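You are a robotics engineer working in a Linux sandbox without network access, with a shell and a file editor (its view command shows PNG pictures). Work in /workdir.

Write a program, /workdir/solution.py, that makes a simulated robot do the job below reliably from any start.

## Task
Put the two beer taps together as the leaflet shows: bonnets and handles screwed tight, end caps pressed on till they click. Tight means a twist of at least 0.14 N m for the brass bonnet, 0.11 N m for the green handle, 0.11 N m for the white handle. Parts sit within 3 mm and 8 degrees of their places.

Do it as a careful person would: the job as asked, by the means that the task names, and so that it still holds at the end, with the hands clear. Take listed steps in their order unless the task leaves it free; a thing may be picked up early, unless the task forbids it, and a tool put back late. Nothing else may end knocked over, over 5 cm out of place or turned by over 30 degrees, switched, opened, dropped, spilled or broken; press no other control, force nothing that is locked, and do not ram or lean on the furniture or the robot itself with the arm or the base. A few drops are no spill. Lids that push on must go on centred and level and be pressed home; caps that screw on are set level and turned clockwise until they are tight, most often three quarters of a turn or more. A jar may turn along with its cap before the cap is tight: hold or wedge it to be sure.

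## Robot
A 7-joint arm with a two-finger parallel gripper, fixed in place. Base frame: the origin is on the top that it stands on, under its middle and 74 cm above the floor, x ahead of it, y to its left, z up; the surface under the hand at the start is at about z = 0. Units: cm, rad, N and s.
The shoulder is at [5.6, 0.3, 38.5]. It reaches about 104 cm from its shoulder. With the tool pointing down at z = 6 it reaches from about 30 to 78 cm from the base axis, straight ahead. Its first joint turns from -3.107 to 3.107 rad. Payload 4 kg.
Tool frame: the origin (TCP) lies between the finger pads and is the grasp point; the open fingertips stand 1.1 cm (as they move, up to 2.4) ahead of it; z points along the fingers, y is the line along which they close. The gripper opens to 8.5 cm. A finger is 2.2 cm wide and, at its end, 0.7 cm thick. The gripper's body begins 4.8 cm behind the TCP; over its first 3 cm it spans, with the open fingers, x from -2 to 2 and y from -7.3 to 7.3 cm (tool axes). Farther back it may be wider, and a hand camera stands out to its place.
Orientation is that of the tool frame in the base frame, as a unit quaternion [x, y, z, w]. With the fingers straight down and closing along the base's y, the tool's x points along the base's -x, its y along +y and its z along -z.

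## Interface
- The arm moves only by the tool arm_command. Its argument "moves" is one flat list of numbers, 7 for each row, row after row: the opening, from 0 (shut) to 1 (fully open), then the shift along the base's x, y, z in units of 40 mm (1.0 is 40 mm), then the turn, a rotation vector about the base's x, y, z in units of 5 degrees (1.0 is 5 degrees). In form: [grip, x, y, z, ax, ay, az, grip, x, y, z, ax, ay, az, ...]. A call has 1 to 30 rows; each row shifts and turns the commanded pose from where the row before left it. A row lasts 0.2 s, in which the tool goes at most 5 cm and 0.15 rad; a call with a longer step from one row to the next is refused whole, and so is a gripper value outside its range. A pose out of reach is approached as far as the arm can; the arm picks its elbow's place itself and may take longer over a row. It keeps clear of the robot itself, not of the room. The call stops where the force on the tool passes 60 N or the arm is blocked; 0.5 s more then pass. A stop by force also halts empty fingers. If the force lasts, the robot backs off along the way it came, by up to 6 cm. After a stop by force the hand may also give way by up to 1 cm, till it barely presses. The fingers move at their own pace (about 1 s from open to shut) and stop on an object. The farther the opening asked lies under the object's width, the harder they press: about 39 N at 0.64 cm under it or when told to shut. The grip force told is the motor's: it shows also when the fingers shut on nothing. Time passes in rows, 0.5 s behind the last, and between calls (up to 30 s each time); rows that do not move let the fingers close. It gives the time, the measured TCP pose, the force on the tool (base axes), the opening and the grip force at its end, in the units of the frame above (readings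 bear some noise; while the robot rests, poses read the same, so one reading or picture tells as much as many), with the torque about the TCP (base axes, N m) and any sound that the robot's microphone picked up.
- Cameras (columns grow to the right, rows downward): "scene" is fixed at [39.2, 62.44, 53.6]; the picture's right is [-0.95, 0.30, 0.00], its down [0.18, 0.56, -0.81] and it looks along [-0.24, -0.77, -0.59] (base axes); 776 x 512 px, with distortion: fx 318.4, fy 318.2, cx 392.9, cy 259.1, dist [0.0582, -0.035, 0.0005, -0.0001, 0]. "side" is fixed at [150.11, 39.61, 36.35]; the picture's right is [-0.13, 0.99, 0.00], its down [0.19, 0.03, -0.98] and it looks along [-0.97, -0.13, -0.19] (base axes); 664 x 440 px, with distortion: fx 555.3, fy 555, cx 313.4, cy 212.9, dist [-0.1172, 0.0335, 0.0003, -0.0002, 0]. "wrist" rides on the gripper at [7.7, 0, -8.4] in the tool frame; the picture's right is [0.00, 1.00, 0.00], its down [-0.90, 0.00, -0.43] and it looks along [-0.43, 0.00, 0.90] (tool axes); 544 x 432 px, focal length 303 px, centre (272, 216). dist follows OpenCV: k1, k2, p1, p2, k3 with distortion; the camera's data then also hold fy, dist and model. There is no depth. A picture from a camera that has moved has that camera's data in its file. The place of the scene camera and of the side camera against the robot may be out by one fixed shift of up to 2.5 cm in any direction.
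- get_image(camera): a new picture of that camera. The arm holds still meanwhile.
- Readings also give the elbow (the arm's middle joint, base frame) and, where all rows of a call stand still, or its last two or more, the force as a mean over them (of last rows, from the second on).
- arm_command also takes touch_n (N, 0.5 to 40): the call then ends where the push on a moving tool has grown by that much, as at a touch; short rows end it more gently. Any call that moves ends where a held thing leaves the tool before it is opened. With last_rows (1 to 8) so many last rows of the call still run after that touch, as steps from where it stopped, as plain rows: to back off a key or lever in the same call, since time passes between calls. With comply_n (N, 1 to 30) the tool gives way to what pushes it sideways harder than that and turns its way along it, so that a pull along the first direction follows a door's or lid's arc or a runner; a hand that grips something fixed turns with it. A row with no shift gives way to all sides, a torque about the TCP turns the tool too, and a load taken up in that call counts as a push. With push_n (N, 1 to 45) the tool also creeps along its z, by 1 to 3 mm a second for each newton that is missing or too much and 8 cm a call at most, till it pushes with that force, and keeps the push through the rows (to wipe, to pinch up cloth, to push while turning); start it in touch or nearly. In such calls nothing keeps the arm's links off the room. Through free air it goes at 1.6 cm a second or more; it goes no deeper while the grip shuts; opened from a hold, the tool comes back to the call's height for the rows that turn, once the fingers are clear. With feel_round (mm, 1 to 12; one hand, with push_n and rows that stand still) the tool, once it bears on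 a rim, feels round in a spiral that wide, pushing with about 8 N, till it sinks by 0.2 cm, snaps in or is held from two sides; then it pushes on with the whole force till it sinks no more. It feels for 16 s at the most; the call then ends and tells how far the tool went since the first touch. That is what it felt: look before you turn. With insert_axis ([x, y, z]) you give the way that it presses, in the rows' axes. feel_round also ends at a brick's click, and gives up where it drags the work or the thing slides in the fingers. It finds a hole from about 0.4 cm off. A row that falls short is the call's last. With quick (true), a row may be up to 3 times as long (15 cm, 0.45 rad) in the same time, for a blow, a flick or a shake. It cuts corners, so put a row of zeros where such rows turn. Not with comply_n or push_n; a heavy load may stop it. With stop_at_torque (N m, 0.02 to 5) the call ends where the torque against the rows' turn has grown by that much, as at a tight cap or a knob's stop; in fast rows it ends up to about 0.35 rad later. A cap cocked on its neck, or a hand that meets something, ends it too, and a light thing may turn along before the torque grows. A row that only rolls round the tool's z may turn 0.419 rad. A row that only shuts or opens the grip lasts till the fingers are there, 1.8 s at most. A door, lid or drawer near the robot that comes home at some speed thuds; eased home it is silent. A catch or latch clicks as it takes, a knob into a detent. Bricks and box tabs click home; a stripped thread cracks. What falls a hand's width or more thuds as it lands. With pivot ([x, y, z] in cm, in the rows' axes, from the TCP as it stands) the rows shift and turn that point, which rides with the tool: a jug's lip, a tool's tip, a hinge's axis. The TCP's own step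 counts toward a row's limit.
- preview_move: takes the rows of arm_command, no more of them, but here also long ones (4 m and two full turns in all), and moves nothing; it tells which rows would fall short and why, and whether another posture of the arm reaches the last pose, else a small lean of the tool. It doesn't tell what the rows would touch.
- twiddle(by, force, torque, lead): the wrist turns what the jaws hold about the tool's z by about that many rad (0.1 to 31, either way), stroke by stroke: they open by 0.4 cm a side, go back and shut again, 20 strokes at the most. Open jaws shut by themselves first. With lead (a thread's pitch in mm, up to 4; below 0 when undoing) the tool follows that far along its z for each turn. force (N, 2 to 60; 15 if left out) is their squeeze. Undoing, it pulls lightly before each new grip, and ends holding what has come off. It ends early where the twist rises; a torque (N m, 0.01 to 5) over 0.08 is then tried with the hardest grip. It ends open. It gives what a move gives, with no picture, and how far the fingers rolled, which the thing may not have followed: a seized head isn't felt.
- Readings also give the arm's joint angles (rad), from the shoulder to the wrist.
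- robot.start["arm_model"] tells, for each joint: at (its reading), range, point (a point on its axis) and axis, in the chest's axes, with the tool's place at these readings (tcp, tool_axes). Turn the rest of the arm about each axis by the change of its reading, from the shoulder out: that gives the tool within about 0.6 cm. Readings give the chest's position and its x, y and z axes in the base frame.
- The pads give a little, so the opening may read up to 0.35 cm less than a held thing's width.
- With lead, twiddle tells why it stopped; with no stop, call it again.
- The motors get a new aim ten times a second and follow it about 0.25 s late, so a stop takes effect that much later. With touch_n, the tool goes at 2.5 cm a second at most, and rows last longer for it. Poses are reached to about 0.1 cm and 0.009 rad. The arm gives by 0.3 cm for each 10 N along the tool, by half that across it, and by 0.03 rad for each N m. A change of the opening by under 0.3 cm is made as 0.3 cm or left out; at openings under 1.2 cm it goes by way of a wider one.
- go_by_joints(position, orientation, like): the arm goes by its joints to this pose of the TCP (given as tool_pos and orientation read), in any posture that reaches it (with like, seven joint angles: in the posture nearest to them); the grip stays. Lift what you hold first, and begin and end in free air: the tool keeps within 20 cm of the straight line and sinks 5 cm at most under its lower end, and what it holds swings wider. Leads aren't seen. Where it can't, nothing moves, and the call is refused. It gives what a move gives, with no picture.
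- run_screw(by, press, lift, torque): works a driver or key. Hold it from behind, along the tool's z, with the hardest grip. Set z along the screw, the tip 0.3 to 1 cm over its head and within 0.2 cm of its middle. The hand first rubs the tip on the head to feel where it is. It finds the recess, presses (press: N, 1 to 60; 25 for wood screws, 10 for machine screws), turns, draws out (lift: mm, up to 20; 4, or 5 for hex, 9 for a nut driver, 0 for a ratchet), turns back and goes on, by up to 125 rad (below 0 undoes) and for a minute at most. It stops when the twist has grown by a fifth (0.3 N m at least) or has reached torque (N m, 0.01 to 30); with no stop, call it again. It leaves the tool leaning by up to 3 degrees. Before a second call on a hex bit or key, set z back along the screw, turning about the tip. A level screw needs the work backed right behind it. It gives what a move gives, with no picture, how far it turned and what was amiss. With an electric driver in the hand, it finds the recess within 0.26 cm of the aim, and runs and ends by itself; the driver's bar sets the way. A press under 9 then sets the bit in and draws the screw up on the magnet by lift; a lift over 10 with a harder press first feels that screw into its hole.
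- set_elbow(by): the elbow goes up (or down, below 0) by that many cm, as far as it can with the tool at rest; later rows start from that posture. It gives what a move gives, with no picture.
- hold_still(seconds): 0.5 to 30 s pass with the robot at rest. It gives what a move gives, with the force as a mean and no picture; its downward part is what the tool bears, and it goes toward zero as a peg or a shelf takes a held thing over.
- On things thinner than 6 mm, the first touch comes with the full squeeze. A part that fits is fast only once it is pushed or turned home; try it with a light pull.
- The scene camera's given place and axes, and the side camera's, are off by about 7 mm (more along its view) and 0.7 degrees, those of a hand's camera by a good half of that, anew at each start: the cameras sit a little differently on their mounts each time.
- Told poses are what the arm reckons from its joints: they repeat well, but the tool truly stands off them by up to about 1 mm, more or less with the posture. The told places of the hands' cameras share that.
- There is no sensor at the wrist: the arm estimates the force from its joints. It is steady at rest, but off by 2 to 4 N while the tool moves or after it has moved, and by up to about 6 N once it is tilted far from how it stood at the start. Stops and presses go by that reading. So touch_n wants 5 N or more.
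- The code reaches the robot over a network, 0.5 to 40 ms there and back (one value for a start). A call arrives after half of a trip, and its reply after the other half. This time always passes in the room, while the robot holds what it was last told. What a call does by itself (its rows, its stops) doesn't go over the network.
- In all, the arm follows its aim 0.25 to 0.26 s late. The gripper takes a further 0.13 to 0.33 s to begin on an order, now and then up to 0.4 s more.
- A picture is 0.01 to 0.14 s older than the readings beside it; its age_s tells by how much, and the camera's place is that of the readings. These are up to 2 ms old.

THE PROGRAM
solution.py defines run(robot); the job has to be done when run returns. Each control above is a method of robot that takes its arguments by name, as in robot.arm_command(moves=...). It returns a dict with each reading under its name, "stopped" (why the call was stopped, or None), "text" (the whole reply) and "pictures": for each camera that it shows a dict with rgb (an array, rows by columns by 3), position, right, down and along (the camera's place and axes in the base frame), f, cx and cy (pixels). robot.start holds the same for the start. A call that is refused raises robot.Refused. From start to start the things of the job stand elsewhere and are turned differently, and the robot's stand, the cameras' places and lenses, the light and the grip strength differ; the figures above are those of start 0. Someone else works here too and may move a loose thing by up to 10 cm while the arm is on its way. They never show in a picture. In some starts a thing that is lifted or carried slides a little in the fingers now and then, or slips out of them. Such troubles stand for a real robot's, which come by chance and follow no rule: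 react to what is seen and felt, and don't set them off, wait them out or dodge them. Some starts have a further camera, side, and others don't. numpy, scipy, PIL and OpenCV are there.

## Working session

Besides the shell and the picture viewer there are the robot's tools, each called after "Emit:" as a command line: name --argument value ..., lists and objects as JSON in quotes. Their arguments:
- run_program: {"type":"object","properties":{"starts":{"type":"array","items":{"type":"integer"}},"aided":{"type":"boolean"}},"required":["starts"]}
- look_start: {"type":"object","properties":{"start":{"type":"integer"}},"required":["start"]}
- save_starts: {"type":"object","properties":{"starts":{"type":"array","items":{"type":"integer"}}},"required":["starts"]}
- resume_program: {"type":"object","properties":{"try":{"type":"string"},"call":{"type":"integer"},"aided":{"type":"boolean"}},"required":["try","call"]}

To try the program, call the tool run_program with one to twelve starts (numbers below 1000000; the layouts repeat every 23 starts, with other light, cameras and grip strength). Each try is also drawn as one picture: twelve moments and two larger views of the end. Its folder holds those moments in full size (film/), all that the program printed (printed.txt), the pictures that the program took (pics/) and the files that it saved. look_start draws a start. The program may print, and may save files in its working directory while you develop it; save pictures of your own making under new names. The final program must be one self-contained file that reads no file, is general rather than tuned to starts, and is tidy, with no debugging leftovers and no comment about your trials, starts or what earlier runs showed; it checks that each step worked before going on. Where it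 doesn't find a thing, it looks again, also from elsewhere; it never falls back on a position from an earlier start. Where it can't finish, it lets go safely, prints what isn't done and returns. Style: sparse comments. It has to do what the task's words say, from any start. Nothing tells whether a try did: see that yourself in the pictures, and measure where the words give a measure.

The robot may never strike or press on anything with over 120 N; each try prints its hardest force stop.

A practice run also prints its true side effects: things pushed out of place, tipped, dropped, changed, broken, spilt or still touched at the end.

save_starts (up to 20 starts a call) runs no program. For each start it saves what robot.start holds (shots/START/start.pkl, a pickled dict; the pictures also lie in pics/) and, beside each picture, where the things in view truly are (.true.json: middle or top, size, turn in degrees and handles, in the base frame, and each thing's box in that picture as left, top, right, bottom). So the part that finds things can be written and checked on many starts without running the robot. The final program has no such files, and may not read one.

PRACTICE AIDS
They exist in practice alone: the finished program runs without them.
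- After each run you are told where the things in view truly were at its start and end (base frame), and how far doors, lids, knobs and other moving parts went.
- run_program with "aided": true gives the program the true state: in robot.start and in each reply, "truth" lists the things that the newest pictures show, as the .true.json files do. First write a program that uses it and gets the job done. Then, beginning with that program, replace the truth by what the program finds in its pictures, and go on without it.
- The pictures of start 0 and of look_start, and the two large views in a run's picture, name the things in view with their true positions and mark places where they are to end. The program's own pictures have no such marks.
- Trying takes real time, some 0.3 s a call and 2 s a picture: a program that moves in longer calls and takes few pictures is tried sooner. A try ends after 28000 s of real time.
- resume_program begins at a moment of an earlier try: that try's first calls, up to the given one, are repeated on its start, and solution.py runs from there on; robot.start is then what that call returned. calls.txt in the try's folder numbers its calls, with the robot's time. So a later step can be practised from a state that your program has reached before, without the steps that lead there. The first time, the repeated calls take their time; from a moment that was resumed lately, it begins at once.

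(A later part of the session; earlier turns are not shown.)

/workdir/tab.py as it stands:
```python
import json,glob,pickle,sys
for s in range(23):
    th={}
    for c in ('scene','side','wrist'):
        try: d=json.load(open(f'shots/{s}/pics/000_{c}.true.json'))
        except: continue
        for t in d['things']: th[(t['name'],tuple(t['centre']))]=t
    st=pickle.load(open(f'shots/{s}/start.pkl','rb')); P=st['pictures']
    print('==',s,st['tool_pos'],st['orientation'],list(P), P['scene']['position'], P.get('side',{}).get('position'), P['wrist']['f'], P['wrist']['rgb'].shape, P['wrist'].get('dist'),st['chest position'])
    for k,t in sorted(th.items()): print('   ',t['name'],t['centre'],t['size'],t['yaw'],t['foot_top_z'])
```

View /workdir/v/side0.png

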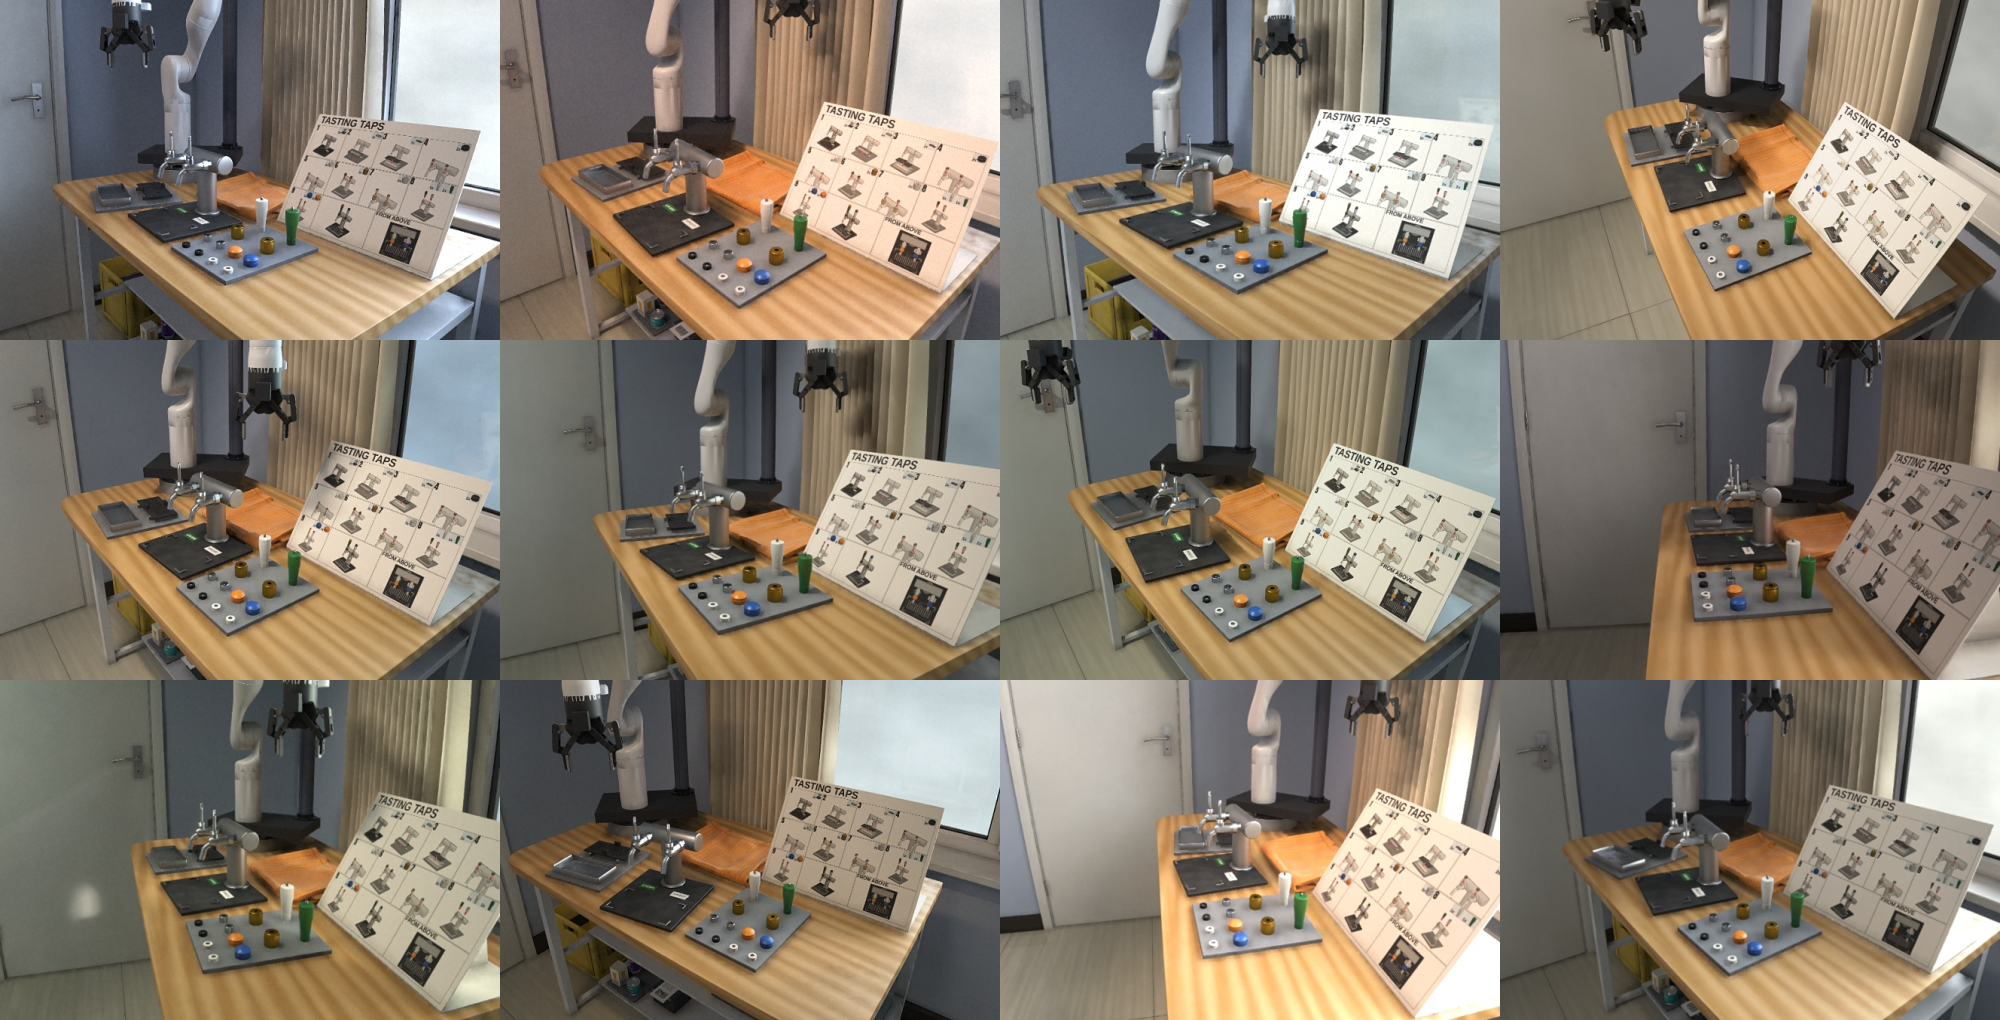

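View /workdir/v/scene0.png

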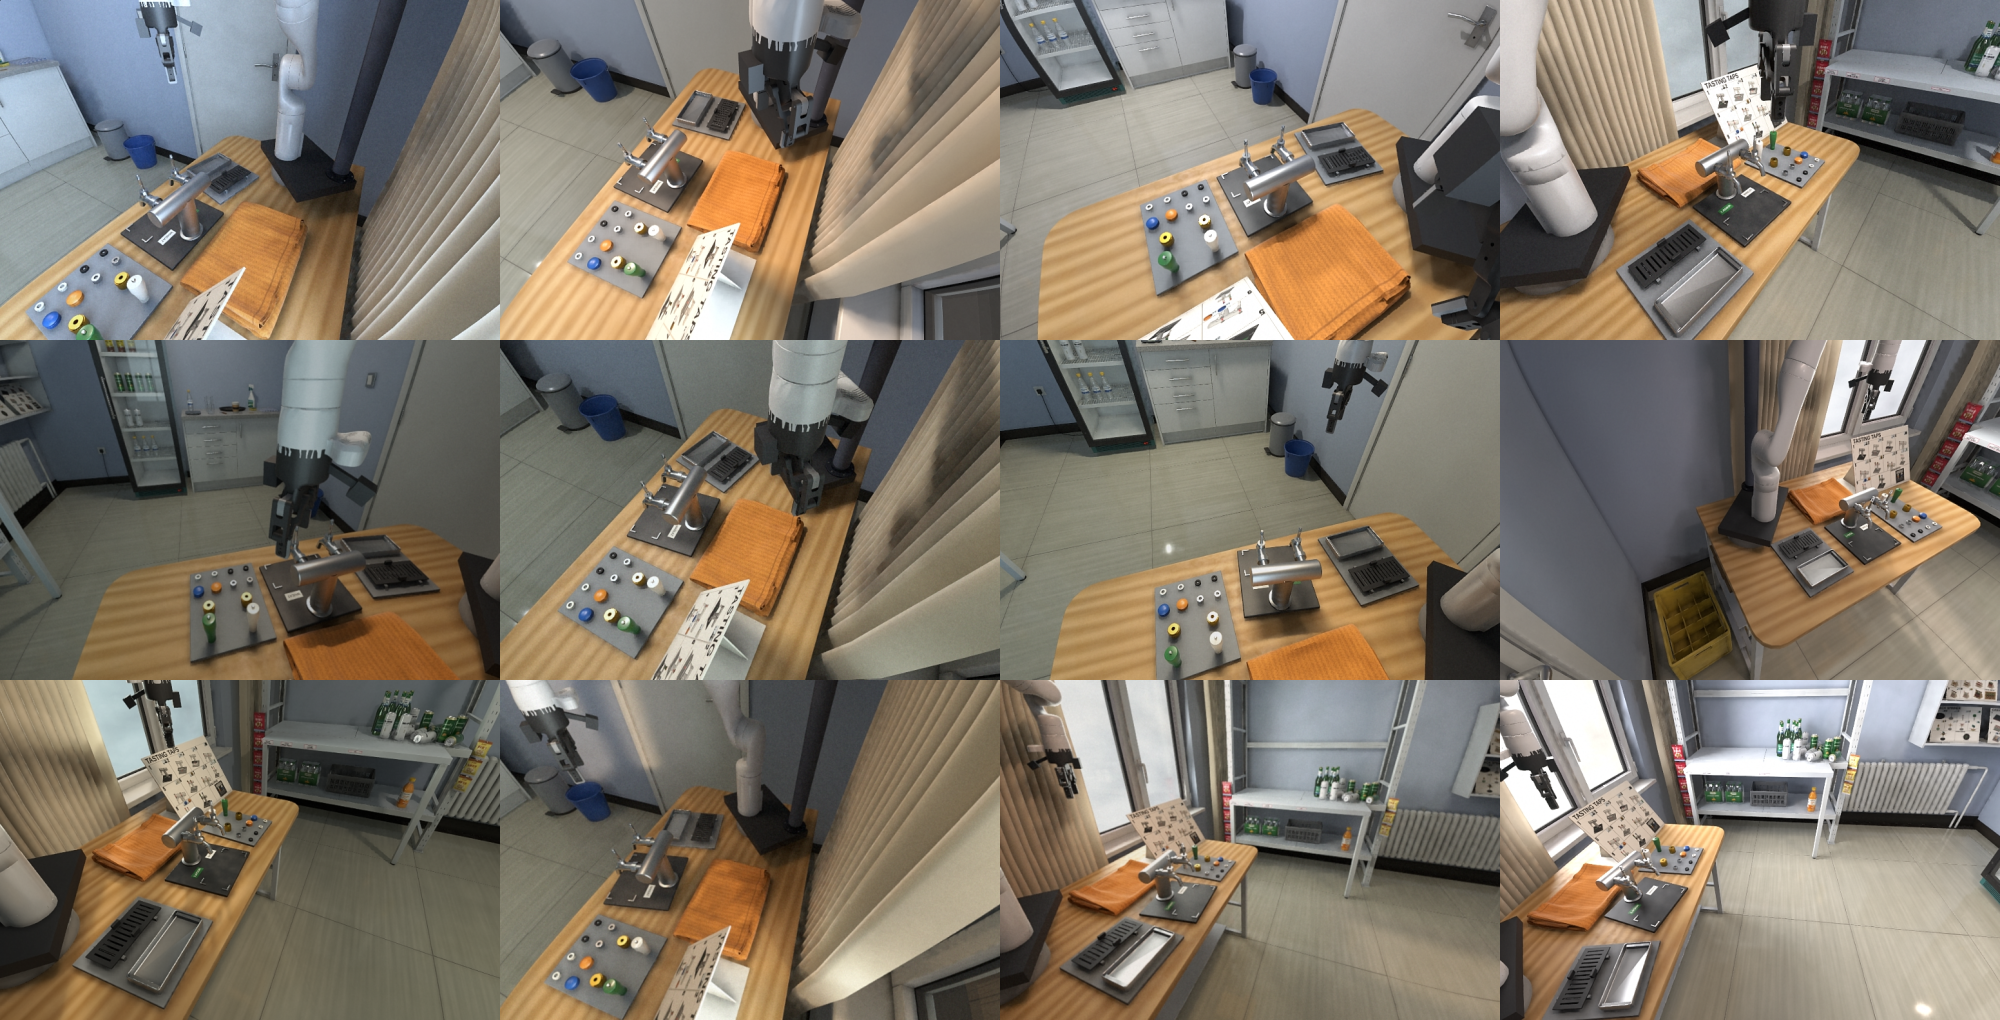

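View /workdir/v/wrist0.png

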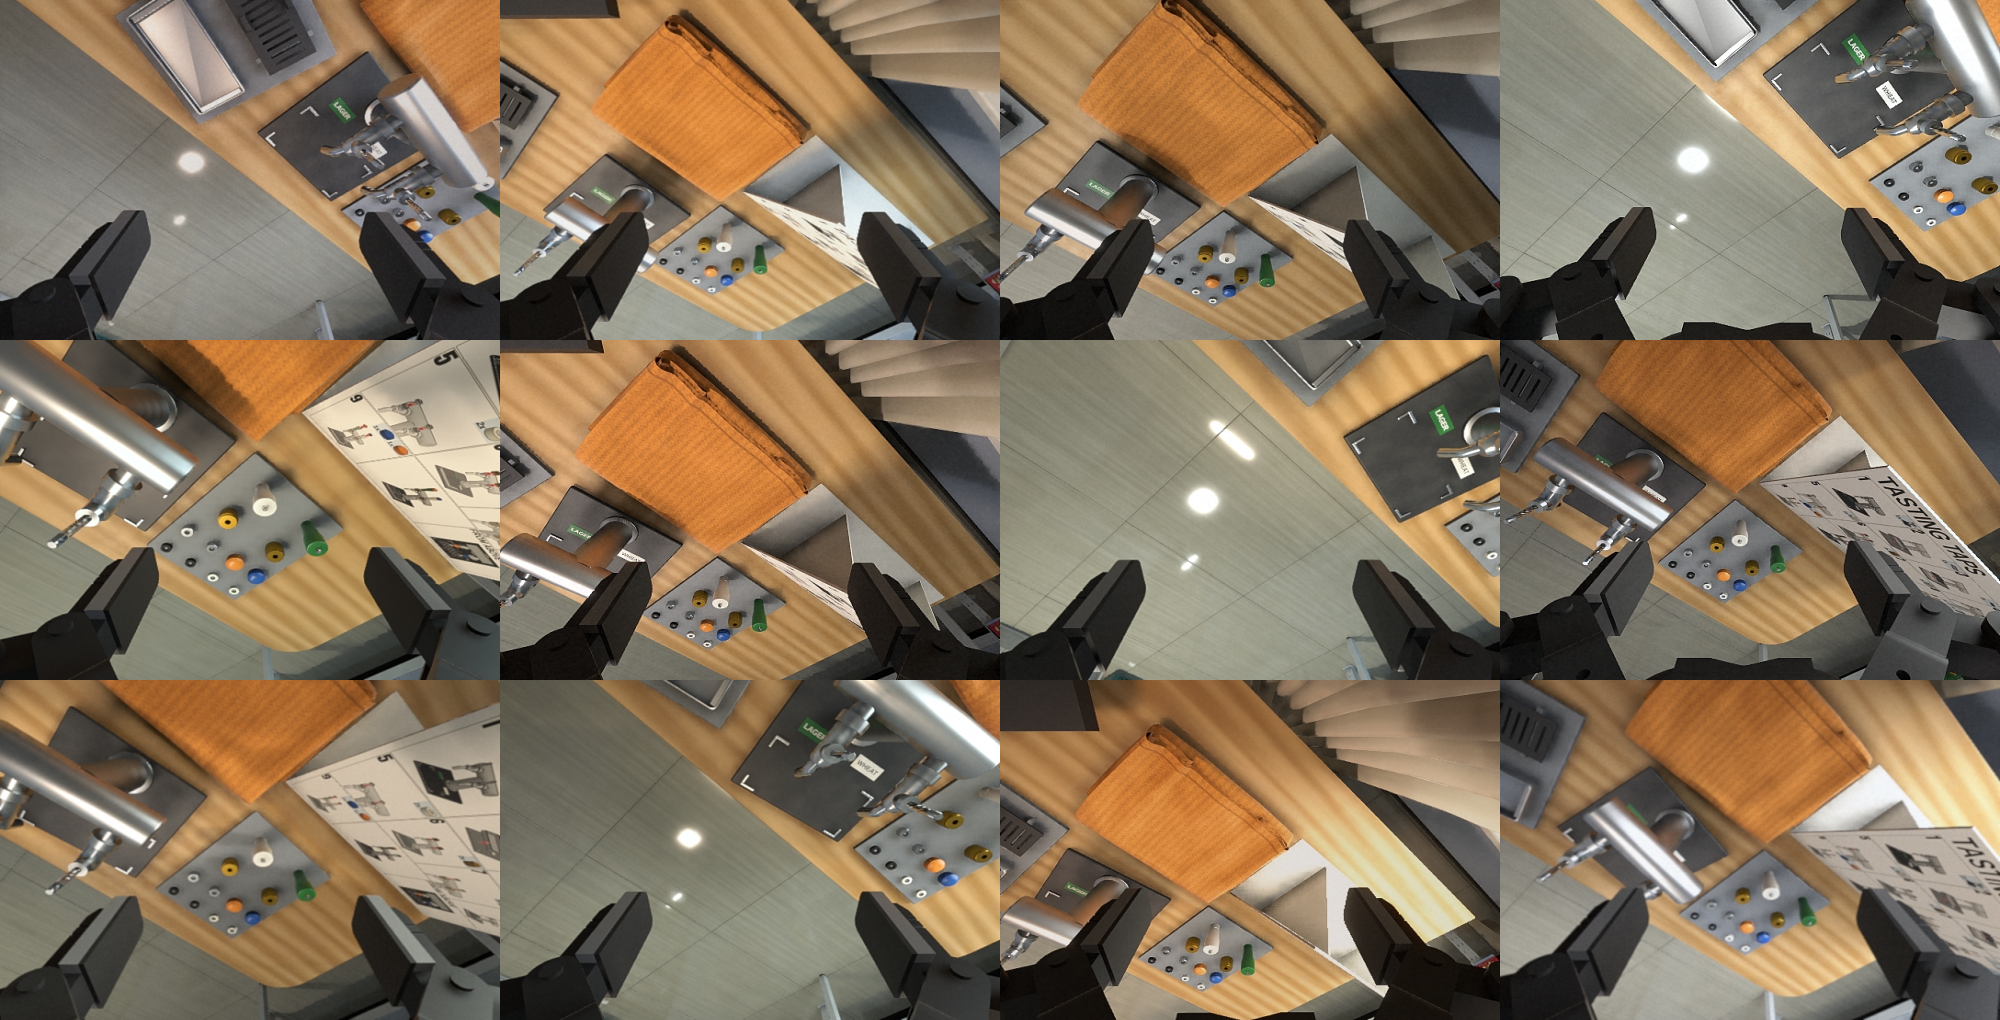

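```bash
cd /workdir; sed -i "s/t\['size'\],t\['yaw'\],t\['foot_top_z'\]/t.get('size'),t.get('yaw'),t.get('foot_top_z'),{k:v for k,v in t.items() if k not in ('name','centre','size','yaw','foot_top_z','box','tilt')}/" tab.py; python3 tab.py > tab.txt; grep == tab.txt | cut -c1-200; grep -E "tower|board" tab.txt | paste - -; grep -vE "==|tower|board|drip" tab.txt | sort | uniq -c; grep drip tab.txt | grep -v board | head -20
```

```text
== 0 [41.75, -3.47, 39.34] [0.0, 1.0, 0.0, 0.0] ['scene', 'wrist', 'side'] [39.2  62.44 53.6 ] [150.11  39.61  36.35] 302.6 (432, 544, 3) None [-0.0, -0.02, 38.47]
== 1 [24.84, 38.66, 41.46] [0.0, 1.0, 0.0, 0.0] ['scene', 'wrist', 'side'] [39.28 63.38 68.76] [140.23  33.29  50.11] 302.6 (432, 544, 3) None [0.01, 0.02, 38.49]
== 2 [27.48, 37.12, 35.34] [0.0, 1.0, 0.0, 0.0] ['scene', 'wrist', 'side'] [40.64 48.03 52.97] [144.95  33.25  35.97] 302.6 (432, 544, 3) None [0.0, -0.0, 38.48]
== 3 [50.03, -7.7, 38.62] [-0.001, 1.0, 0.0, 0.0] ['scene', 'wrist', 'side'] [ 40.41 -47.33  53.64] [131.87  52.15  69.77] 302.6 (432, 544, 3) None [-0.02, -0.02, 38.48]
== 4 [48.76, 31.86, 30.64] [0.0, 1.0, 0.0, 0.0] ['scene', 'wrist', 'side'] [41.45 62.55 53.86] [145.33  40.81  52.2 ] 302.6 (432, 544, 3) None [0.02, -0.01, 38.47]
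== 5 [25.39, 38.39, 36.37] [0.0, 1.0, 0.001, 0.001] ['scene', 'wrist', 'side'] [39.37 63.21 68.84] [138.39  51.14  37.07] 302.6 (432, 544, 3) None [0.0, 0.01, 38.48]
== 6 [49.84, -21.73, 38.09] [0.0, 1.0, 0.0, 0.0] ['scene', 'wrist', 'side'] [41.09 47.92 69.21] [143.47  40.93  57.83] 302.6 (432, 544, 3) None [0.01, 0.0, 38.48]
== 7 [36.23, 35.44, 41.24] [0.0, 1.0, 0.0, 0.0] ['scene', 'wrist', 'side'] [ 21.2  -62.64  69.38] [128.66  74.17  35.49] 302.6 (432, 544, 3) None [0.01, 0.01, 38.5]
== 8 [44.42, 32.12, 35.58] [-0.001, 1.0, 0.001, 0.0] ['scene', 'wrist', 'side'] [ 40.96 -47.59  53.5 ] [135.13  66.25  40.84] 302.6 (432, 544, 3) None [-0.0, -0.02, 38.48]
== 9 [54.24, -3.58, 37.02] [0.0, 1.0, 0.0, 0.0] ['scene', 'wrist', 'side'] [38.99 63.11 69.03] [146.83  13.96  61.14] 302.6 (432, 544, 3) None [-0.01, 0.02, 38.48]
== 10 [20.35, 40.7, 38.08] [-0.001, 1.0, 0.0, -0.001] ['scene', 'wrist', 'side'] [ 41.44 -62.35  54.18] [126.46  66.66  46.38] 302.6 (432, 544, 3) None [-0.01, -0.02, 38.48]
== 11 [34.96, 29.91, 39.36] [0.0, 1.0, 0.0, 0.0] ['scene', 'wrist', 'side'] [ 41.67 -62.9   69.61] [144.92  40.93  49.15] 302.6 (432, 544, 3) None [-0.01, 0.02, 38.48]
== 12 [47.35, 16.31, 39.65] [0.0, 1.0, 0.0, 0.0] ['scene', 'wrist', 'side'] [40.76 62.91 69.1 ] [141.23  44.06  59.47] 302.6 (432, 544, 3) None [0.01, -0.0, 38.48]
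== 13 [54.52, -12.47, 32.46] [-0.001, 1.0, 0.0, 0.0] ['scene', 'wrist', 'side'] [42.   63.1  69.72] [149.63  32.62  47.14] 302.6 (432, 544, 3) None [0.02, 0.0, 38.48]
== 14 [35.13, 33.09, 33.7] [-0.001, 1.0, 0.0, 0.0] ['scene', 'wrist', 'side'] [ 39.   -47.62  53.49] [149.26  28.14  39.05] 302.6 (432, 544, 3) None [-0.0, 0.0, 38.49]
== 15 [34.7, 39.57, 32.14] [0.0, 1.0, 0.0, 0.0] ['scene', 'wrist', 'side'] [ 38.69 -62.23  54.3 ] [137.82  55.23  42.84] 302.6 (432, 544, 3) None [-0.0, -0.01, 38.47]
== 16 [50.12, -20.9, 36.48] [-0.001, 1.0, 0.0, 0.0] ['scene', 'wrist', 'side'] [40.63 62.66 69.3 ] [142.13  55.94  42.12] 302.6 (432, 544, 3) None [-0.01, -0.01, 38.47]
== 17 [40.32, 31.17, 41.57] [0.0, 1.0, 0.0, 0.0] ['scene', 'wrist', 'side'] [ 39.77 -47.44  69.47] [152.52  12.82  40.37] 302.6 (432, 544, 3) None [0.0, 0.01, 38.47]
== 18 [36.11, 21.69, 31.25] [-0.001, 1.0, 0.0, -0.001] ['scene', 'wrist', 'side'] [ 39.12 -62.53  53.53] [148.57  36.24  45.97] 302.6 (432, 544, 3) None [0.01, -0.0, 38.49]
== 19 [22.1, 40.32, 35.16] [0.0, 1.0, 0.0, 0.0] ['scene', 'wrist', 'side'] [39.36 62.69 69.27] [128.72  68.42  35.66] 302.6 (432, 544, 3) None [-0.0, 0.0, 38.46]
== 20 [45.14, 8.6, 41.49] [0.0, 1.0, 0.001, -0.001] ['scene', 'wrist', 'side'] [ 38.99 -47.69  69.4 ] [144.23  41.91  55.07] 302.6 (432, 544, 3) None [0.0, 0.0, 38.49]
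== 21 [21.62, 36.43, 40.26] [-0.003, 1.0, 0.0, 0.002] ['scene', 'wrist', 'side'] [39.36 48.9  68.49] [139.32  46.01  35.83] 302.6 (432, 544, 3) None [-0.0, 0.01, 38.48]
== 22 [23.07, 39.75, 39.32] [0.002, 1.0, 0.0, -0.001] ['scene', 'wrist', 'side'] [38.6  63.17 69.17] [136.98  46.95  43.93] 302.6 (432, 544, 3) None [0.01, -0.02, 38.48]
    drip tray board [31.7, -7.1, 1.1] [21.0, 25.0, 2.2] 30.0 [0.0, 2.2] {}	    tap tower [49.4, 12.8, 11.2] [22.0, 22.0, 22.4] 42.0 [0.0, 22.4] {}
    tap tower [51.9, 10.3, 11.2] [22.0, 22.0, 22.4] 42.0 [0.0, 22.4] {}	    tap tower [49.2, 12.6, 11.2] [22.0, 22.0, 22.4] 46.0 [0.0, 22.4] {}
    drip tray board [30.4, -10.4, 1.1] [21.0, 25.0, 2.2] 40.0 [0.0, 2.2] {}	    tap tower [46.2, 9.6, 11.2] [22.0, 22.0, 22.4] 41.0 [0.0, 22.4] {}
    tap parts board [65.8, 30.4, 1.1] [20.0, 25.0, 2.1] 45.0 [0.0, 2.1] {}	    tap tower [48.9, 14.2, 11.2] [22.0, 22.0, 22.4] 48.0 [0.0, 22.4] {}
    tap tower [48.4, 10.5, 11.2] [22.0, 22.0, 22.4] 52.0 [0.0, 22.4] {}	    drip tray board [27.6, -11.8, 1.1] [21.0, 25.0, 2.2] 46.0 [0.0, 2.2] {}
    tap tower [51.4, 8.3, 11.2] [22.0, 22.0, 22.4] 36.0 [0.0, 22.4] {}	    tap tower [46.9, 11.4, 11.2] [22.0, 22.0, 22.4] 47.0 [0.0, 22.4] {}
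    tap tower [48.5, 10.6, 11.2] [22.0, 22.0, 22.4] 51.0 [0.0, 22.4] {}	    drip tray board [29.4, -10.0, 1.1] [21.0, 25.0, 2.2] 57.0 [0.0, 2.2] {}
    tap tower [50.8, 8.5, 11.2] [22.0, 22.0, 22.4] 56.0 [0.0, 22.4] {}	    tap tower [49.6, 9.4, 11.2] [22.0, 22.0, 22.4] 51.0 [0.0, 22.4] {}
    tap tower [47.8, 10.6, 11.2] [22.0, 22.0, 22.4] 33.0 [0.0, 22.4] {}	    tap tower [49.4, 8.2, 11.2] [22.0, 22.0, 22.4] 44.0 [0.0, 22.4] {}
    drip tray board [28.1, -9.6, 1.1] [21.0, 25.0, 2.2] 40.0 [0.0, 2.2] {}	    tap tower [50.6, 9.0, 11.2] [22.0, 22.0, 22.4] 58.0 [0.0, 22.4] {}
    tap tower [48.8, 11.2, 11.2] [22.0, 22.0, 22.4] 35.0 [0.0, 22.4] {}	    tap tower [44.8, 10.0, 11.2] [22.0, 22.0, 22.4] 45.0 [0.0, 22.4] {}
    drip tray board [28.4, -8.2, 1.1] [21.0, 25.0, 2.2] 49.0 [0.0, 2.2] {}	    tap tower [46.5, 11.4, 11.2] [22.0, 22.0, 22.4] 54.0 [0.0, 22.4] {}
    tap tower [48.5, 11.1, 11.2] [22.0, 22.0, 22.4] 34.0 [0.0, 22.4] {}	    tap tower [49.3, 11.1, 11.2] [22.0, 22.0, 22.4] 49.0 [0.0, 22.4] {}
    tap tower [50.1, 9.4, 11.2] [22.0, 22.0, 22.4] 47.0 [0.0, 22.4] {}	    tap tower [48.0, 8.8, 11.2] [22.0, 22.0, 22.4] 52.0 [0.0, 22.4] {}
    tap tower [48.6, 9.0, 11.2] [22.0, 22.0, 22.4] 46.0 [0.0, 22.4] {}	    tap tower [49.8, 10.5, 11.2] [22.0, 22.0, 22.4] 49.0 [0.0, 22.4] {}
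      1     blue end cap [73.6, 33.0, 1.9] [3.0, 3.0, 1.8] 45.0 [1.0, 2.9] {}
      1     blue end cap [73.6, 33.1, 1.9] [3.0, 3.0, 1.8] 41.0 [1.0, 2.9] {}
      1     blue end cap [73.6, 33.1, 1.9] [3.0, 3.0, 1.8] 45.0 [1.0, 2.9] {}
      1     blue end cap [73.7, 32.7, 1.9] [3.0, 3.0, 1.8] 44.0 [1.0, 2.9] {}
      1     blue end cap [73.7, 32.8, 1.9] [3.0, 3.0, 1.8] 42.0 [1.0, 2.9] {}
      1     blue end cap [73.7, 33.1, 1.9] [3.0, 3.0, 1.8] 46.0 [1.0, 2.9] {}
      1     blue end cap [73.9, 33.1, 1.9] [3.0, 3.0, 1.8] 44.0 [1.0, 2.9] {}
      5     blue end cap [74.2, 32.5, 1.9] [3.0, 3.0, 1.8] 45.0 [1.0, 2.9] {}
      1     blue end cap [74.2, 32.6, 1.9] [3.0, 3.0, 1.8] 43.0 [1.0, 2.9] {}
     10     blue end cap [74.2, 32.6, 1.9] [3.0, 3.0, 1.8] 45.0 [1.0, 2.9] {}
      1     brass bonnet [59.9, 29.8, 2.4] [3.0, 2.9, 2.8] 41.0 [1.0, 3.8] {}
      1     brass bonnet [60.1, 29.2, 2.4] [3.0, 2.9, 2.8] 42.0 [1.0, 3.8] {}
      1     brass bonnet [60.2, 28.7, 2.4] [3.0, 2.9, 2.8] 44.0 [1.0, 3.8] {}
      2     brass bonnet [60.2, 28.8, 2.4] [3.0, 2.9, 2.8] 45.0 [1.0, 3.8] {}
      1     brass bonnet [60.3, 28.8, 2.4] [3.0, 2.9, 2.8] 46.0 [1.0, 3.8] {}
      1     brass bonnet [60.4, 29.2, 2.4] [3.0, 2.9, 2.8] 44.0 [1.0, 3.8] {}
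      1     brass bonnet [60.7, 28.8, 2.4] [3.0, 2.9, 2.8] 43.0 [1.0, 3.8] {}
     15     brass bonnet [60.8, 28.3, 2.4] [3.0, 2.9, 2.8] 45.0 [1.0, 3.8] {}
      1     brass bonnet [67.2, 35.9, 2.4] [3.0, 2.9, 2.8] 45.0 [1.0, 3.8] {}
      1     brass bonnet [67.3, 35.9, 2.4] [3.0, 2.9, 2.8] 45.0 [1.0, 3.8] {}
      1     brass bonnet [67.3, 35.9, 2.4] [3.0, 2.9, 2.8] 46.0 [1.0, 3.8] {}
      1     brass bonnet [67.4, 35.7, 2.4] [3.0, 2.9, 2.8] 44.0 [1.0, 3.8] {}
      1     brass bonnet [67.4, 36.4, 2.4] [3.0, 2.9, 2.8] 41.0 [1.0, 3.8] {}
      1     brass bonnet [67.5, 36.0, 2.4] [3.0, 2.9, 2.8] 42.0 [1.0, 3.8] {}
      1     brass bonnet [67.6, 36.1, 2.4] [3.0, 2.9, 2.8] 44.0 [1.0, 3.8] {}
     15     brass bonnet [67.9, 35.4, 2.4] [3.0, 2.9, 2.8] 45.0 [1.0, 3.8] {}
      1     brass bonnet [68.0, 35.6, 2.4] [3.0, 2.9, 2.8] 43.0 [1.0, 3.8] {}
      1     friction ring [73.4, 25.7, 1.4] [1.8, 1.7, 0.8] 41.0 [1.0, 1.8] {}
      1     friction ring [73.7, 25.4, 1.4] [1.8, 1.7, 0.8] 42.0 [1.0, 1.8] {}
      1     friction ring [73.9, 25.3, 1.4] [1.8, 1.7, 0.8] 44.0 [1.0, 1.8] {}
      1     friction ring [73.9, 25.7, 1.4] [1.8, 1.7, 0.8] 45.0 [1.0, 1.8] {}
      1     friction ring [74.0, 25.6, 1.4] [1.8, 1.7, 0.8] 45.0 [1.0, 1.8] {}
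      1     friction ring [74.1, 25.6, 1.4] [1.8, 1.7, 0.8] 44.0 [1.0, 1.8] {}
      1     friction ring [74.1, 25.7, 1.4] [1.8, 1.7, 0.8] 46.0 [1.0, 1.8] {}
      1     friction ring [74.3, 25.2, 1.4] [1.8, 1.7, 0.8] 43.0 [1.0, 1.8] {}
     15     friction ring [74.6, 25.1, 1.4] [1.8, 1.7, 0.8] 45.0 [1.0, 1.8] {}
      1     friction ring [77.2, 29.0, 1.4] [1.8, 1.7, 0.8] 41.0 [1.0, 1.8] {}
      1     friction ring [77.4, 28.7, 1.4] [1.8, 1.7, 0.8] 42.0 [1.0, 1.8] {}
      1     friction ring [77.5, 28.8, 1.4] [1.8, 1.7, 0.8] 44.0 [1.0, 1.8] {}
      1     friction ring [77.5, 29.1, 1.4] [1.8, 1.7, 0.8] 45.0 [1.0, 1.8] {}
      1     friction ring [77.5, 29.2, 1.4] [1.8, 1.7, 0.8] 45.0 [1.0, 1.8] {}
      1     friction ring [77.6, 29.3, 1.4] [1.8, 1.7, 0.8] 46.0 [1.0, 1.8] {}
      1     friction ring [77.7, 29.1, 1.4] [1.8, 1.7, 0.8] 44.0 [1.0, 1.8] {}
      1     friction ring [78.0, 28.6, 1.4] [1.8, 1.7, 0.8] 43.0 [1.0, 1.8] {}
      5     friction ring [78.1, 28.6, 1.4] [1.8, 1.7, 0.8] 45.0 [1.0, 1.8] {}
     10     friction ring [78.1, 28.7, 1.4] [1.8, 1.7, 0.8] 45.0 [1.0, 1.8] {}
      1     green handle [62.2, 40.8, 5.1] [2.9, 2.9, 8.2] 45.0 [1.0, 9.2] {}
      1     green handle [62.3, 40.8, 5.1] [2.9, 2.9, 8.2] 45.0 [1.0, 9.2] {}
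      1     green handle [62.3, 40.8, 5.1] [2.9, 2.9, 8.2] 46.0 [1.0, 9.2] {}
      1     green handle [62.5, 40.7, 5.1] [2.9, 2.9, 8.2] 44.0 [1.0, 9.2] {}
      1     green handle [62.8, 41.1, 5.1] [2.9, 2.9, 8.2] 42.0 [1.0, 9.2] {}
      1     green handle [62.8, 41.1, 5.1] [2.9, 2.9, 8.2] 44.0 [1.0, 9.2] {}
      1     green handle [62.8, 41.6, 5.1] [2.9, 2.9, 8.2] 41.0 [1.0, 9.2] {}
     15     green handle [62.9, 40.3, 5.1] [2.9, 2.9, 8.2] 45.0 [1.0, 9.2] {}
      1     green handle [63.2, 40.7, 5.1] [2.9, 2.9, 8.2] 43.0 [1.0, 9.2] {}
      7     left curtain [14.2, 59.9, 43.4] None None None {'handles': [[18.7, 64.5, 54.0]], 'moves': 'slides', 'axis': [-0.71, -0.71, 0.0], 'now': 64.46, 'shut_open': [0.0, 80.6]}
      4     left curtain [14.2, 59.9, 43.4] None None None {'handles': [[18.8, 64.4, 54.0]], 'moves': 'slides', 'axis': [-0.71, -0.71, 0.0], 'now': 64.46, 'shut_open': [0.0, 80.6]}
      1     orange end cap [69.8, 29.8, 1.9] [3.0, 3.0, 1.8] 41.0 [1.0, 2.9] {}
      1     orange end cap [70.0, 29.5, 1.9] [3.0, 3.0, 1.8] 42.0 [1.0, 2.9] {}
      1     orange end cap [70.0, 29.5, 1.9] [3.0, 3.0, 1.8] 45.0 [1.0, 2.9] {}
      1     orange end cap [70.1, 29.3, 1.9] [3.0, 3.0, 1.8] 44.0 [1.0, 2.9] {}
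      1     orange end cap [70.1, 29.5, 1.9] [3.0, 3.0, 1.8] 45.0 [1.0, 2.9] {}
      1     orange end cap [70.2, 29.6, 1.9] [3.0, 3.0, 1.8] 46.0 [1.0, 2.9] {}
      1     orange end cap [70.3, 29.6, 1.9] [3.0, 3.0, 1.8] 44.0 [1.0, 2.9] {}
      1     orange end cap [70.6, 29.2, 1.9] [3.0, 3.0, 1.8] 43.0 [1.0, 2.9] {}
     15     orange end cap [70.7, 29.0, 1.9] [3.0, 3.0, 1.8] 45.0 [1.0, 2.9] {}
      2     orange t-shirt [27.9, 31.3, 1.3] None None None {'corners': [[48.2, 32.5, 0.7], [31.4, 48.6, 1.0], [10.9, 27.7, 1.7], [26.8, 11.2, 0.4]], 'top_z': 5.5, 'own_corners': [[16.6, 32.6, 2.5], [26.8, 42.9, 2.4], [23.3, 29.7, 1.0], [30.0, 34.8, 0.5]], 'lies_open': 0.22, 'neck': [34.3, 25.0, 0.6]}
      1     orange t-shirt [27.9, 31.3, 1.3] None None None {'corners': [[48.2, 32.5, 0.7], [31.4, 48.6, 1.0], [11.0, 27.7, 1.7], [26.8, 11.1, 0.4]], 'top_z': 5.5, 'own_corners': [[16.6, 32.6, 2.5], [26.8, 42.9, 2.4], [23.3, 29.7, 1.0], [30.1, 34.7, 0.5]], 'lies_open': 0.22, 'neck': [34.3, 25.0, 0.6]}
      1     rubber seal [65.9, 19.1, 1.4] [1.8, 1.7, 0.8] 41.0 [1.0, 1.8] {}
      1     rubber seal [66.3, 18.7, 1.4] [1.8, 1.7, 0.8] 42.0 [1.0, 1.8] {}
      1     rubber seal [66.7, 18.3, 1.4] [1.8, 1.7, 0.8] 44.0 [1.0, 1.8] {}
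      1     rubber seal [66.8, 18.7, 1.4] [1.8, 1.7, 0.8] 44.0 [1.0, 1.8] {}
      1     rubber seal [66.9, 18.5, 1.4] [1.8, 1.7, 0.8] 45.0 [1.0, 1.8] {}
      1     rubber seal [66.9, 18.6, 1.4] [1.8, 1.7, 0.8] 45.0 [1.0, 1.8] {}
      1     rubber seal [67.1, 18.3, 1.4] [1.8, 1.7, 0.8] 43.0 [1.0, 1.8] {}
      1     rubber seal [67.1, 18.6, 1.4] [1.8, 1.7, 0.8] 46.0 [1.0, 1.8] {}
      5     rubber seal [67.5, 18.0, 1.4] [1.8, 1.7, 0.8] 45.0 [1.0, 1.8] {}
     10     rubber seal [67.5, 18.1, 1.4] [1.8, 1.7, 0.8] 45.0 [1.0, 1.8] {}
      1     rubber seal [69.7, 22.4, 1.4] [1.8, 1.7, 0.8] 41.0 [1.0, 1.8] {}
      1     rubber seal [70.0, 22.0, 1.4] [1.8, 1.7, 0.8] 42.0 [1.0, 1.8] {}
      1     rubber seal [70.3, 21.8, 1.4] [1.8, 1.7, 0.8] 44.0 [1.0, 1.8] {}
      2     rubber seal [70.4, 22.1, 1.4] [1.8, 1.7, 0.8] 45.0 [1.0, 1.8] {}
      1     rubber seal [70.4, 22.2, 1.4] [1.8, 1.7, 0.8] 44.0 [1.0, 1.8] {}
      1     rubber seal [70.6, 22.1, 1.4] [1.8, 1.7, 0.8] 46.0 [1.0, 1.8] {}
      1     rubber seal [70.7, 21.7, 1.4] [1.8, 1.7, 0.8] 43.0 [1.0, 1.8] {}
     15     rubber seal [71.1, 21.6, 1.4] [1.8, 1.7, 0.8] 45.0 [1.0, 1.8] {}
      1     steel collar [62.3, 23.3, 1.7] [1.9, 1.8, 1.4] 41.0 [1.0, 2.4] {}
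      1     steel collar [62.6, 22.7, 1.7] [1.9, 1.8, 1.4] 42.0 [1.0, 2.4] {}
      1     steel collar [62.9, 22.3, 1.7] [1.9, 1.8, 1.4] 44.0 [1.0, 2.4] {}
      1     steel collar [63.0, 22.4, 1.7] [1.9, 1.8, 1.4] 45.0 [1.0, 2.4] {}
      1     steel collar [63.0, 22.5, 1.7] [1.9, 1.8, 1.4] 45.0 [1.0, 2.4] {}
      1     steel collar [63.0, 22.7, 1.7] [1.9, 1.8, 1.4] 44.0 [1.0, 2.4] {}
      1     steel collar [63.2, 22.4, 1.7] [1.9, 1.8, 1.4] 46.0 [1.0, 2.4] {}
      1     steel collar [63.3, 22.3, 1.7] [1.9, 1.8, 1.4] 43.0 [1.0, 2.4] {}
     15     steel collar [63.6, 21.9, 1.7] [1.9, 1.8, 1.4] 45.0 [1.0, 2.4] {}
      1     steel collar [66.0, 26.5, 1.7] [1.9, 1.8, 1.4] 41.0 [1.0, 2.4] {}
      1     steel collar [66.3, 26.1, 1.7] [1.9, 1.8, 1.4] 42.0 [1.0, 2.4] {}
      1     steel collar [66.5, 25.8, 1.7] [1.9, 1.8, 1.4] 44.0 [1.0, 2.4] {}
      2     steel collar [66.5, 26.0, 1.7] [1.9, 1.8, 1.4] 45.0 [1.0, 2.4] {}
      1     steel collar [66.7, 26.0, 1.7] [1.9, 1.8, 1.4] 46.0 [1.0, 2.4] {}
      1     steel collar [66.7, 26.2, 1.7] [1.9, 1.8, 1.4] 44.0 [1.0, 2.4] {}
      1     steel collar [66.9, 25.7, 1.7] [1.9, 1.8, 1.4] 43.0 [1.0, 2.4] {}
     15     steel collar [67.2, 25.5, 1.7] [1.9, 1.8, 1.4] 45.0 [1.0, 2.4] {}
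      2     white handle [55.2, 33.8, 5.1] [2.9, 2.9, 8.2] 45.0 [1.0, 9.2] {}
      1     white handle [55.3, 33.7, 5.1] [2.9, 2.9, 8.2] 46.0 [1.0, 9.2] {}
      1     white handle [55.3, 33.8, 5.1] [2.9, 2.9, 8.2] 44.0 [1.0, 9.2] {}
      1     white handle [55.3, 35.1, 5.1] [2.9, 2.9, 8.2] 41.0 [1.0, 9.2] {}
      1     white handle [55.4, 34.4, 5.1] [2.9, 2.9, 8.2] 42.0 [1.0, 9.2] {}
      1     white handle [55.5, 34.2, 5.1] [2.9, 2.9, 8.2] 44.0 [1.0, 9.2] {}
     10     white handle [55.8, 33.3, 5.1] [2.9, 2.9, 8.2] 45.0 [1.0, 9.2] {}
      5     white handle [55.9, 33.2, 5.1] [2.9, 2.9, 8.2] 45.0 [1.0, 9.2] {}
      1     white handle [55.9, 33.9, 5.1] [2.9, 2.9, 8.2] 43.0 [1.0, 9.2] {}
    drip grid [28.7, -1.9, 3.1] [16.9, 7.6, 1.8] 30.0 [2.2, 4.0] {}
    drip pan [35.0, -12.7, 2.1] [17.8, 8.5, 2.2] 30.0 [1.0, 3.2] {}
    drip grid [22.1, -6.2, 3.1] [16.9, 7.6, 1.8] 48.0 [2.2, 4.0] {}
    drip pan [31.4, -14.6, 2.1] [17.8, 8.5, 2.2] 48.0 [1.0, 3.2] {}
    drip grid [25.6, -6.3, 3.1] [16.9, 7.6, 1.8] 34.0 [2.2, 4.0] {}
    drip pan [32.5, -16.7, 2.1] [17.8, 8.5, 2.2] 34.0 [1.0, 3.2] {}
    drip grid [26.5, -5.8, 3.1] [16.9, 7.6, 1.8] 40.0 [2.2, 4.0] {}
    drip pan [34.6, -15.4, 2.1] [17.8, 8.5, 2.2] 40.0 [1.0, 3.2] {}
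    drip grid [27.1, -3.6, 3.1] [16.9, 7.6, 1.8] 38.0 [2.2, 4.0] {}
    drip pan [34.8, -13.4, 2.1] [17.8, 8.5, 2.2] 38.0 [1.0, 3.2] {}
    drip grid [25.5, -4.8, 3.1] [16.9, 7.6, 1.8] 32.0 [2.2, 4.0] {}
    drip pan [32.0, -15.4, 2.1] [17.8, 8.5, 2.2] 32.0 [1.0, 3.2] {}
    drip grid [23.3, -7.6, 3.1] [16.9, 7.6, 1.8] 46.0 [2.2, 4.0] {}
    drip pan [32.3, -16.3, 2.1] [17.8, 8.5, 2.2] 46.0 [1.0, 3.2] {}
    drip grid [22.8, -3.4, 3.1] [16.9, 7.6, 1.8] 47.0 [2.2, 4.0] {}
    drip pan [32.0, -11.9, 2.1] [17.8, 8.5, 2.2] 47.0 [1.0, 3.2] {}
    drip grid [23.4, -7.0, 3.1] [16.9, 7.6, 1.8] 49.0 [2.2, 4.0] {}
    drip pan [32.8, -15.3, 2.1] [17.8, 8.5, 2.2] 49.0 [1.0, 3.2] {}
    drip grid [24.4, -6.7, 3.1] [16.9, 7.6, 1.8] 57.0 [2.2, 4.0] {}
    drip pan [34.9, -13.5, 2.1] [17.8, 8.5, 2.2] 57.0 [1.0, 3.2] {}
```

```bash
cd /workdir; python3 -c "
import cv2,numpy as np
im=cv2.imread('shots/2/pics/000_side.png'); print(im.shape)
cv2.imwrite('v/a.png',cv2.resize(im[130:380,360:664],None,fx=4,fy=4,interpolation=cv2.INTER_CUBIC))
"; cat shots/2/pics/000_side.json
```

```text
(440, 664, 3)
{"position": [144.95, 33.25, 35.97], "right": [-0.0652, 0.9979, 0.0], "down": [0.2044, 0.0134, -0.9788], "along": [-0.9767, -0.0638, -0.2049], "f": 555.3, "cx": 313.4, "cy": 212.9, "fy": 555.0, "dist": [-0.1172, 0.0335, 0.0003, -0.0002, 0], "model": "radial", "age_s": 0.027}
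```

View /workdir/v/a.png

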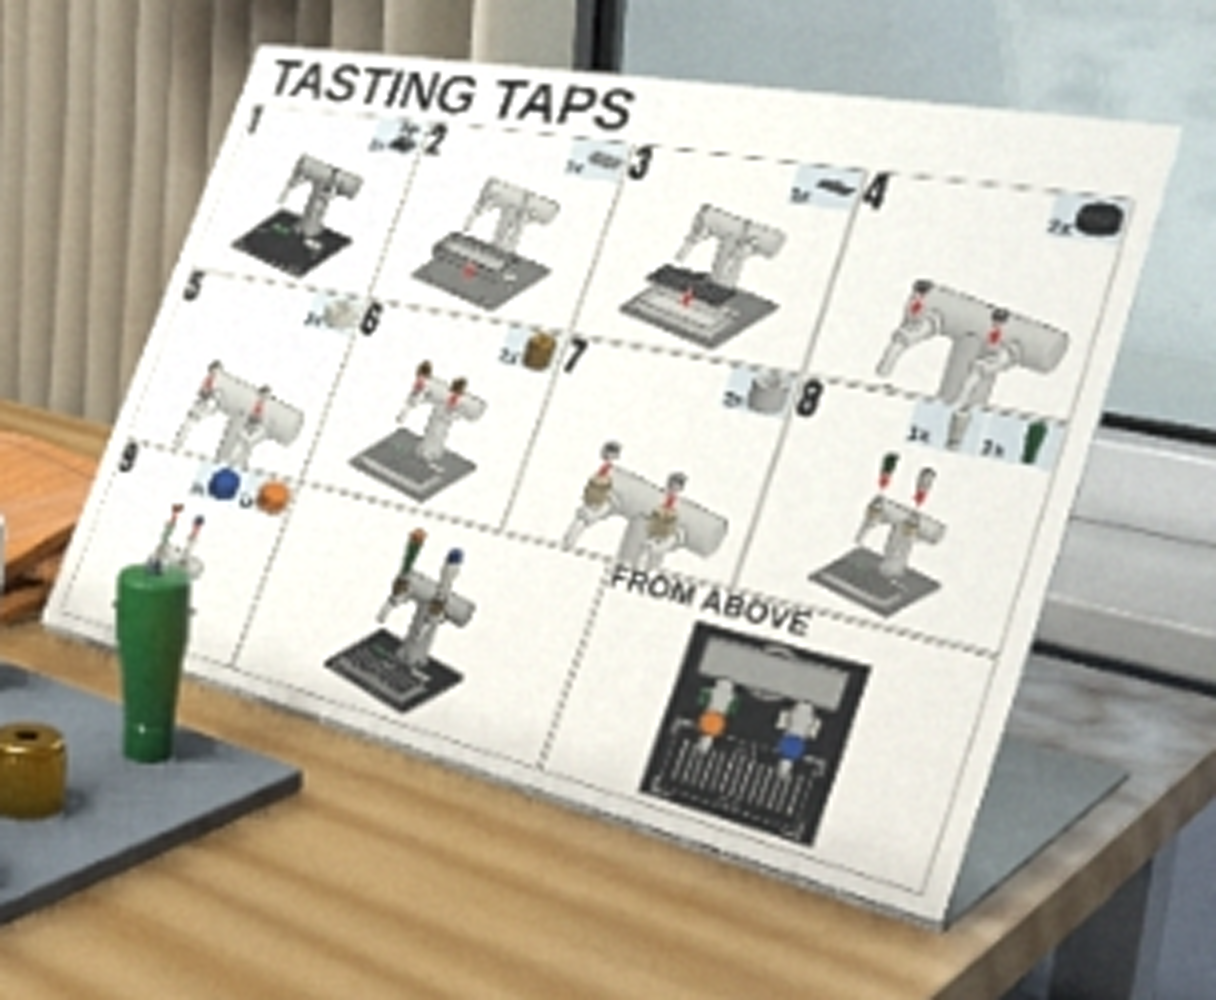

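```bash
cd /workdir; cat > geo.py <<'E'
import numpy as np, cv2, json, pickle
def proj(cam,P):
    P=np.asarray(P,float); d=P-np.asarray(cam['position'])
    x=d@np.asarray(cam['right']); y=d@np.asarray(cam['down']); z=d@np.asarray(cam['along'])
    x=x/z;y=y/z
    if cam.get('dist') is not None:
        k1,k2,p1,p2,k3=cam['dist']; r=x*x+y*y; s=1+k1*r+k2*r*r+k3*r**3
        x,y=x*s+2*p1*x*y+p2*(r+2*x*x), y*s+p1*(r+2*y*y)+2*p2*x*y
    return np.stack([cam['f']*x+cam['cx'],cam.get('fy',cam['f'])*y+cam['cy']],-1)
def ray(cam,uv):
    uv=np.asarray(uv,float)
    K=np.array([[cam['f'],0,cam['cx']],[0,cam.get('fy',cam['f']),cam['cy']],[0,0,1]])
    n=cv2.undistortPoints(uv.reshape(-1,1,2),K,np.asarray(cam.get('dist',[0]*5),float)).reshape(uv.shape)
    return n[...,:1]*np.asarray(cam['right'])+n[...,1:]*np.asarray(cam['down'])+np.asarray(cam['along'])
def onz(cam,uv,z):
    d=ray(cam,uv);p=np.asarray(cam['position']); return p+d*((z-p[2])/d[...,2:])
def tri(obs):
    A=np.zeros((3,3));b=np.zeros(3)
    for c,uv in obs:
        d=ray(c,uv);d/=np.linalg.norm(d);M=np.eye(3)-np.outer(d,d);A+=M;b+=M@np.asarray(c['position'])
    return np.linalg.solve(A,b)
def start(s): return pickle.load(open(f'shots/{s}/start.pkl','rb'))
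def load(p):
    p=p.replace('.png','').replace('.json','')
    c=json.load(open(p+'.json')); c['rgb']=cv2.imread(p+'.png')[...,::-1].copy()
    for k in('position','right','down','along'): c[k]=np.array(c[k])
    return c
E
python3 -c "
from geo import *
c=start(2)['pictures']['side']
A=onz(c,[360+42/4,130+628/4],0);B=onz(c,[360+943/4,130+925/4],0);print(A,B,np.linalg.norm(A-B))
u=(B-A)/np.linalg.norm(B-A)
d=ray(c,[360+1181/4,130+128/4]);p=c['position'];C=p+d*((B-p)@u/(d@u));print(C)
d=ray(c,[360+260/4,130+45/4]);D=p+d*((A-p)@u/(d@u));print(D)
v=C-B
T=[]
for s in range(23):
    c=start(s)['pictures']['side']
    a,b=np.meshgrid(np.linspace(-.05,1.05,400),np.linspace(.7,-.05,200))
    uv=proj(c,A+a[...,None]*(B-A)+b[...,None]*v).astype(np.float32)
    T.append(cv2.remap(c['rgb'],uv[...,0],uv[...,1],cv2.INTER_CUBIC)[...,::-1])
T.append(T[0]*0)
cv2.imwrite('v/a.png',np.vstack([np.hstack(T[i*4:i*4+4]) for i in range(6)]))
"
```

```text
[42.60316395 37.63377747  0.        ] [72.92325095 68.50724012  0.        ] 43.2721431289441
[61.62989724 79.59817187 27.07309594]
[31.57571665 48.46356892 27.30887558]
```

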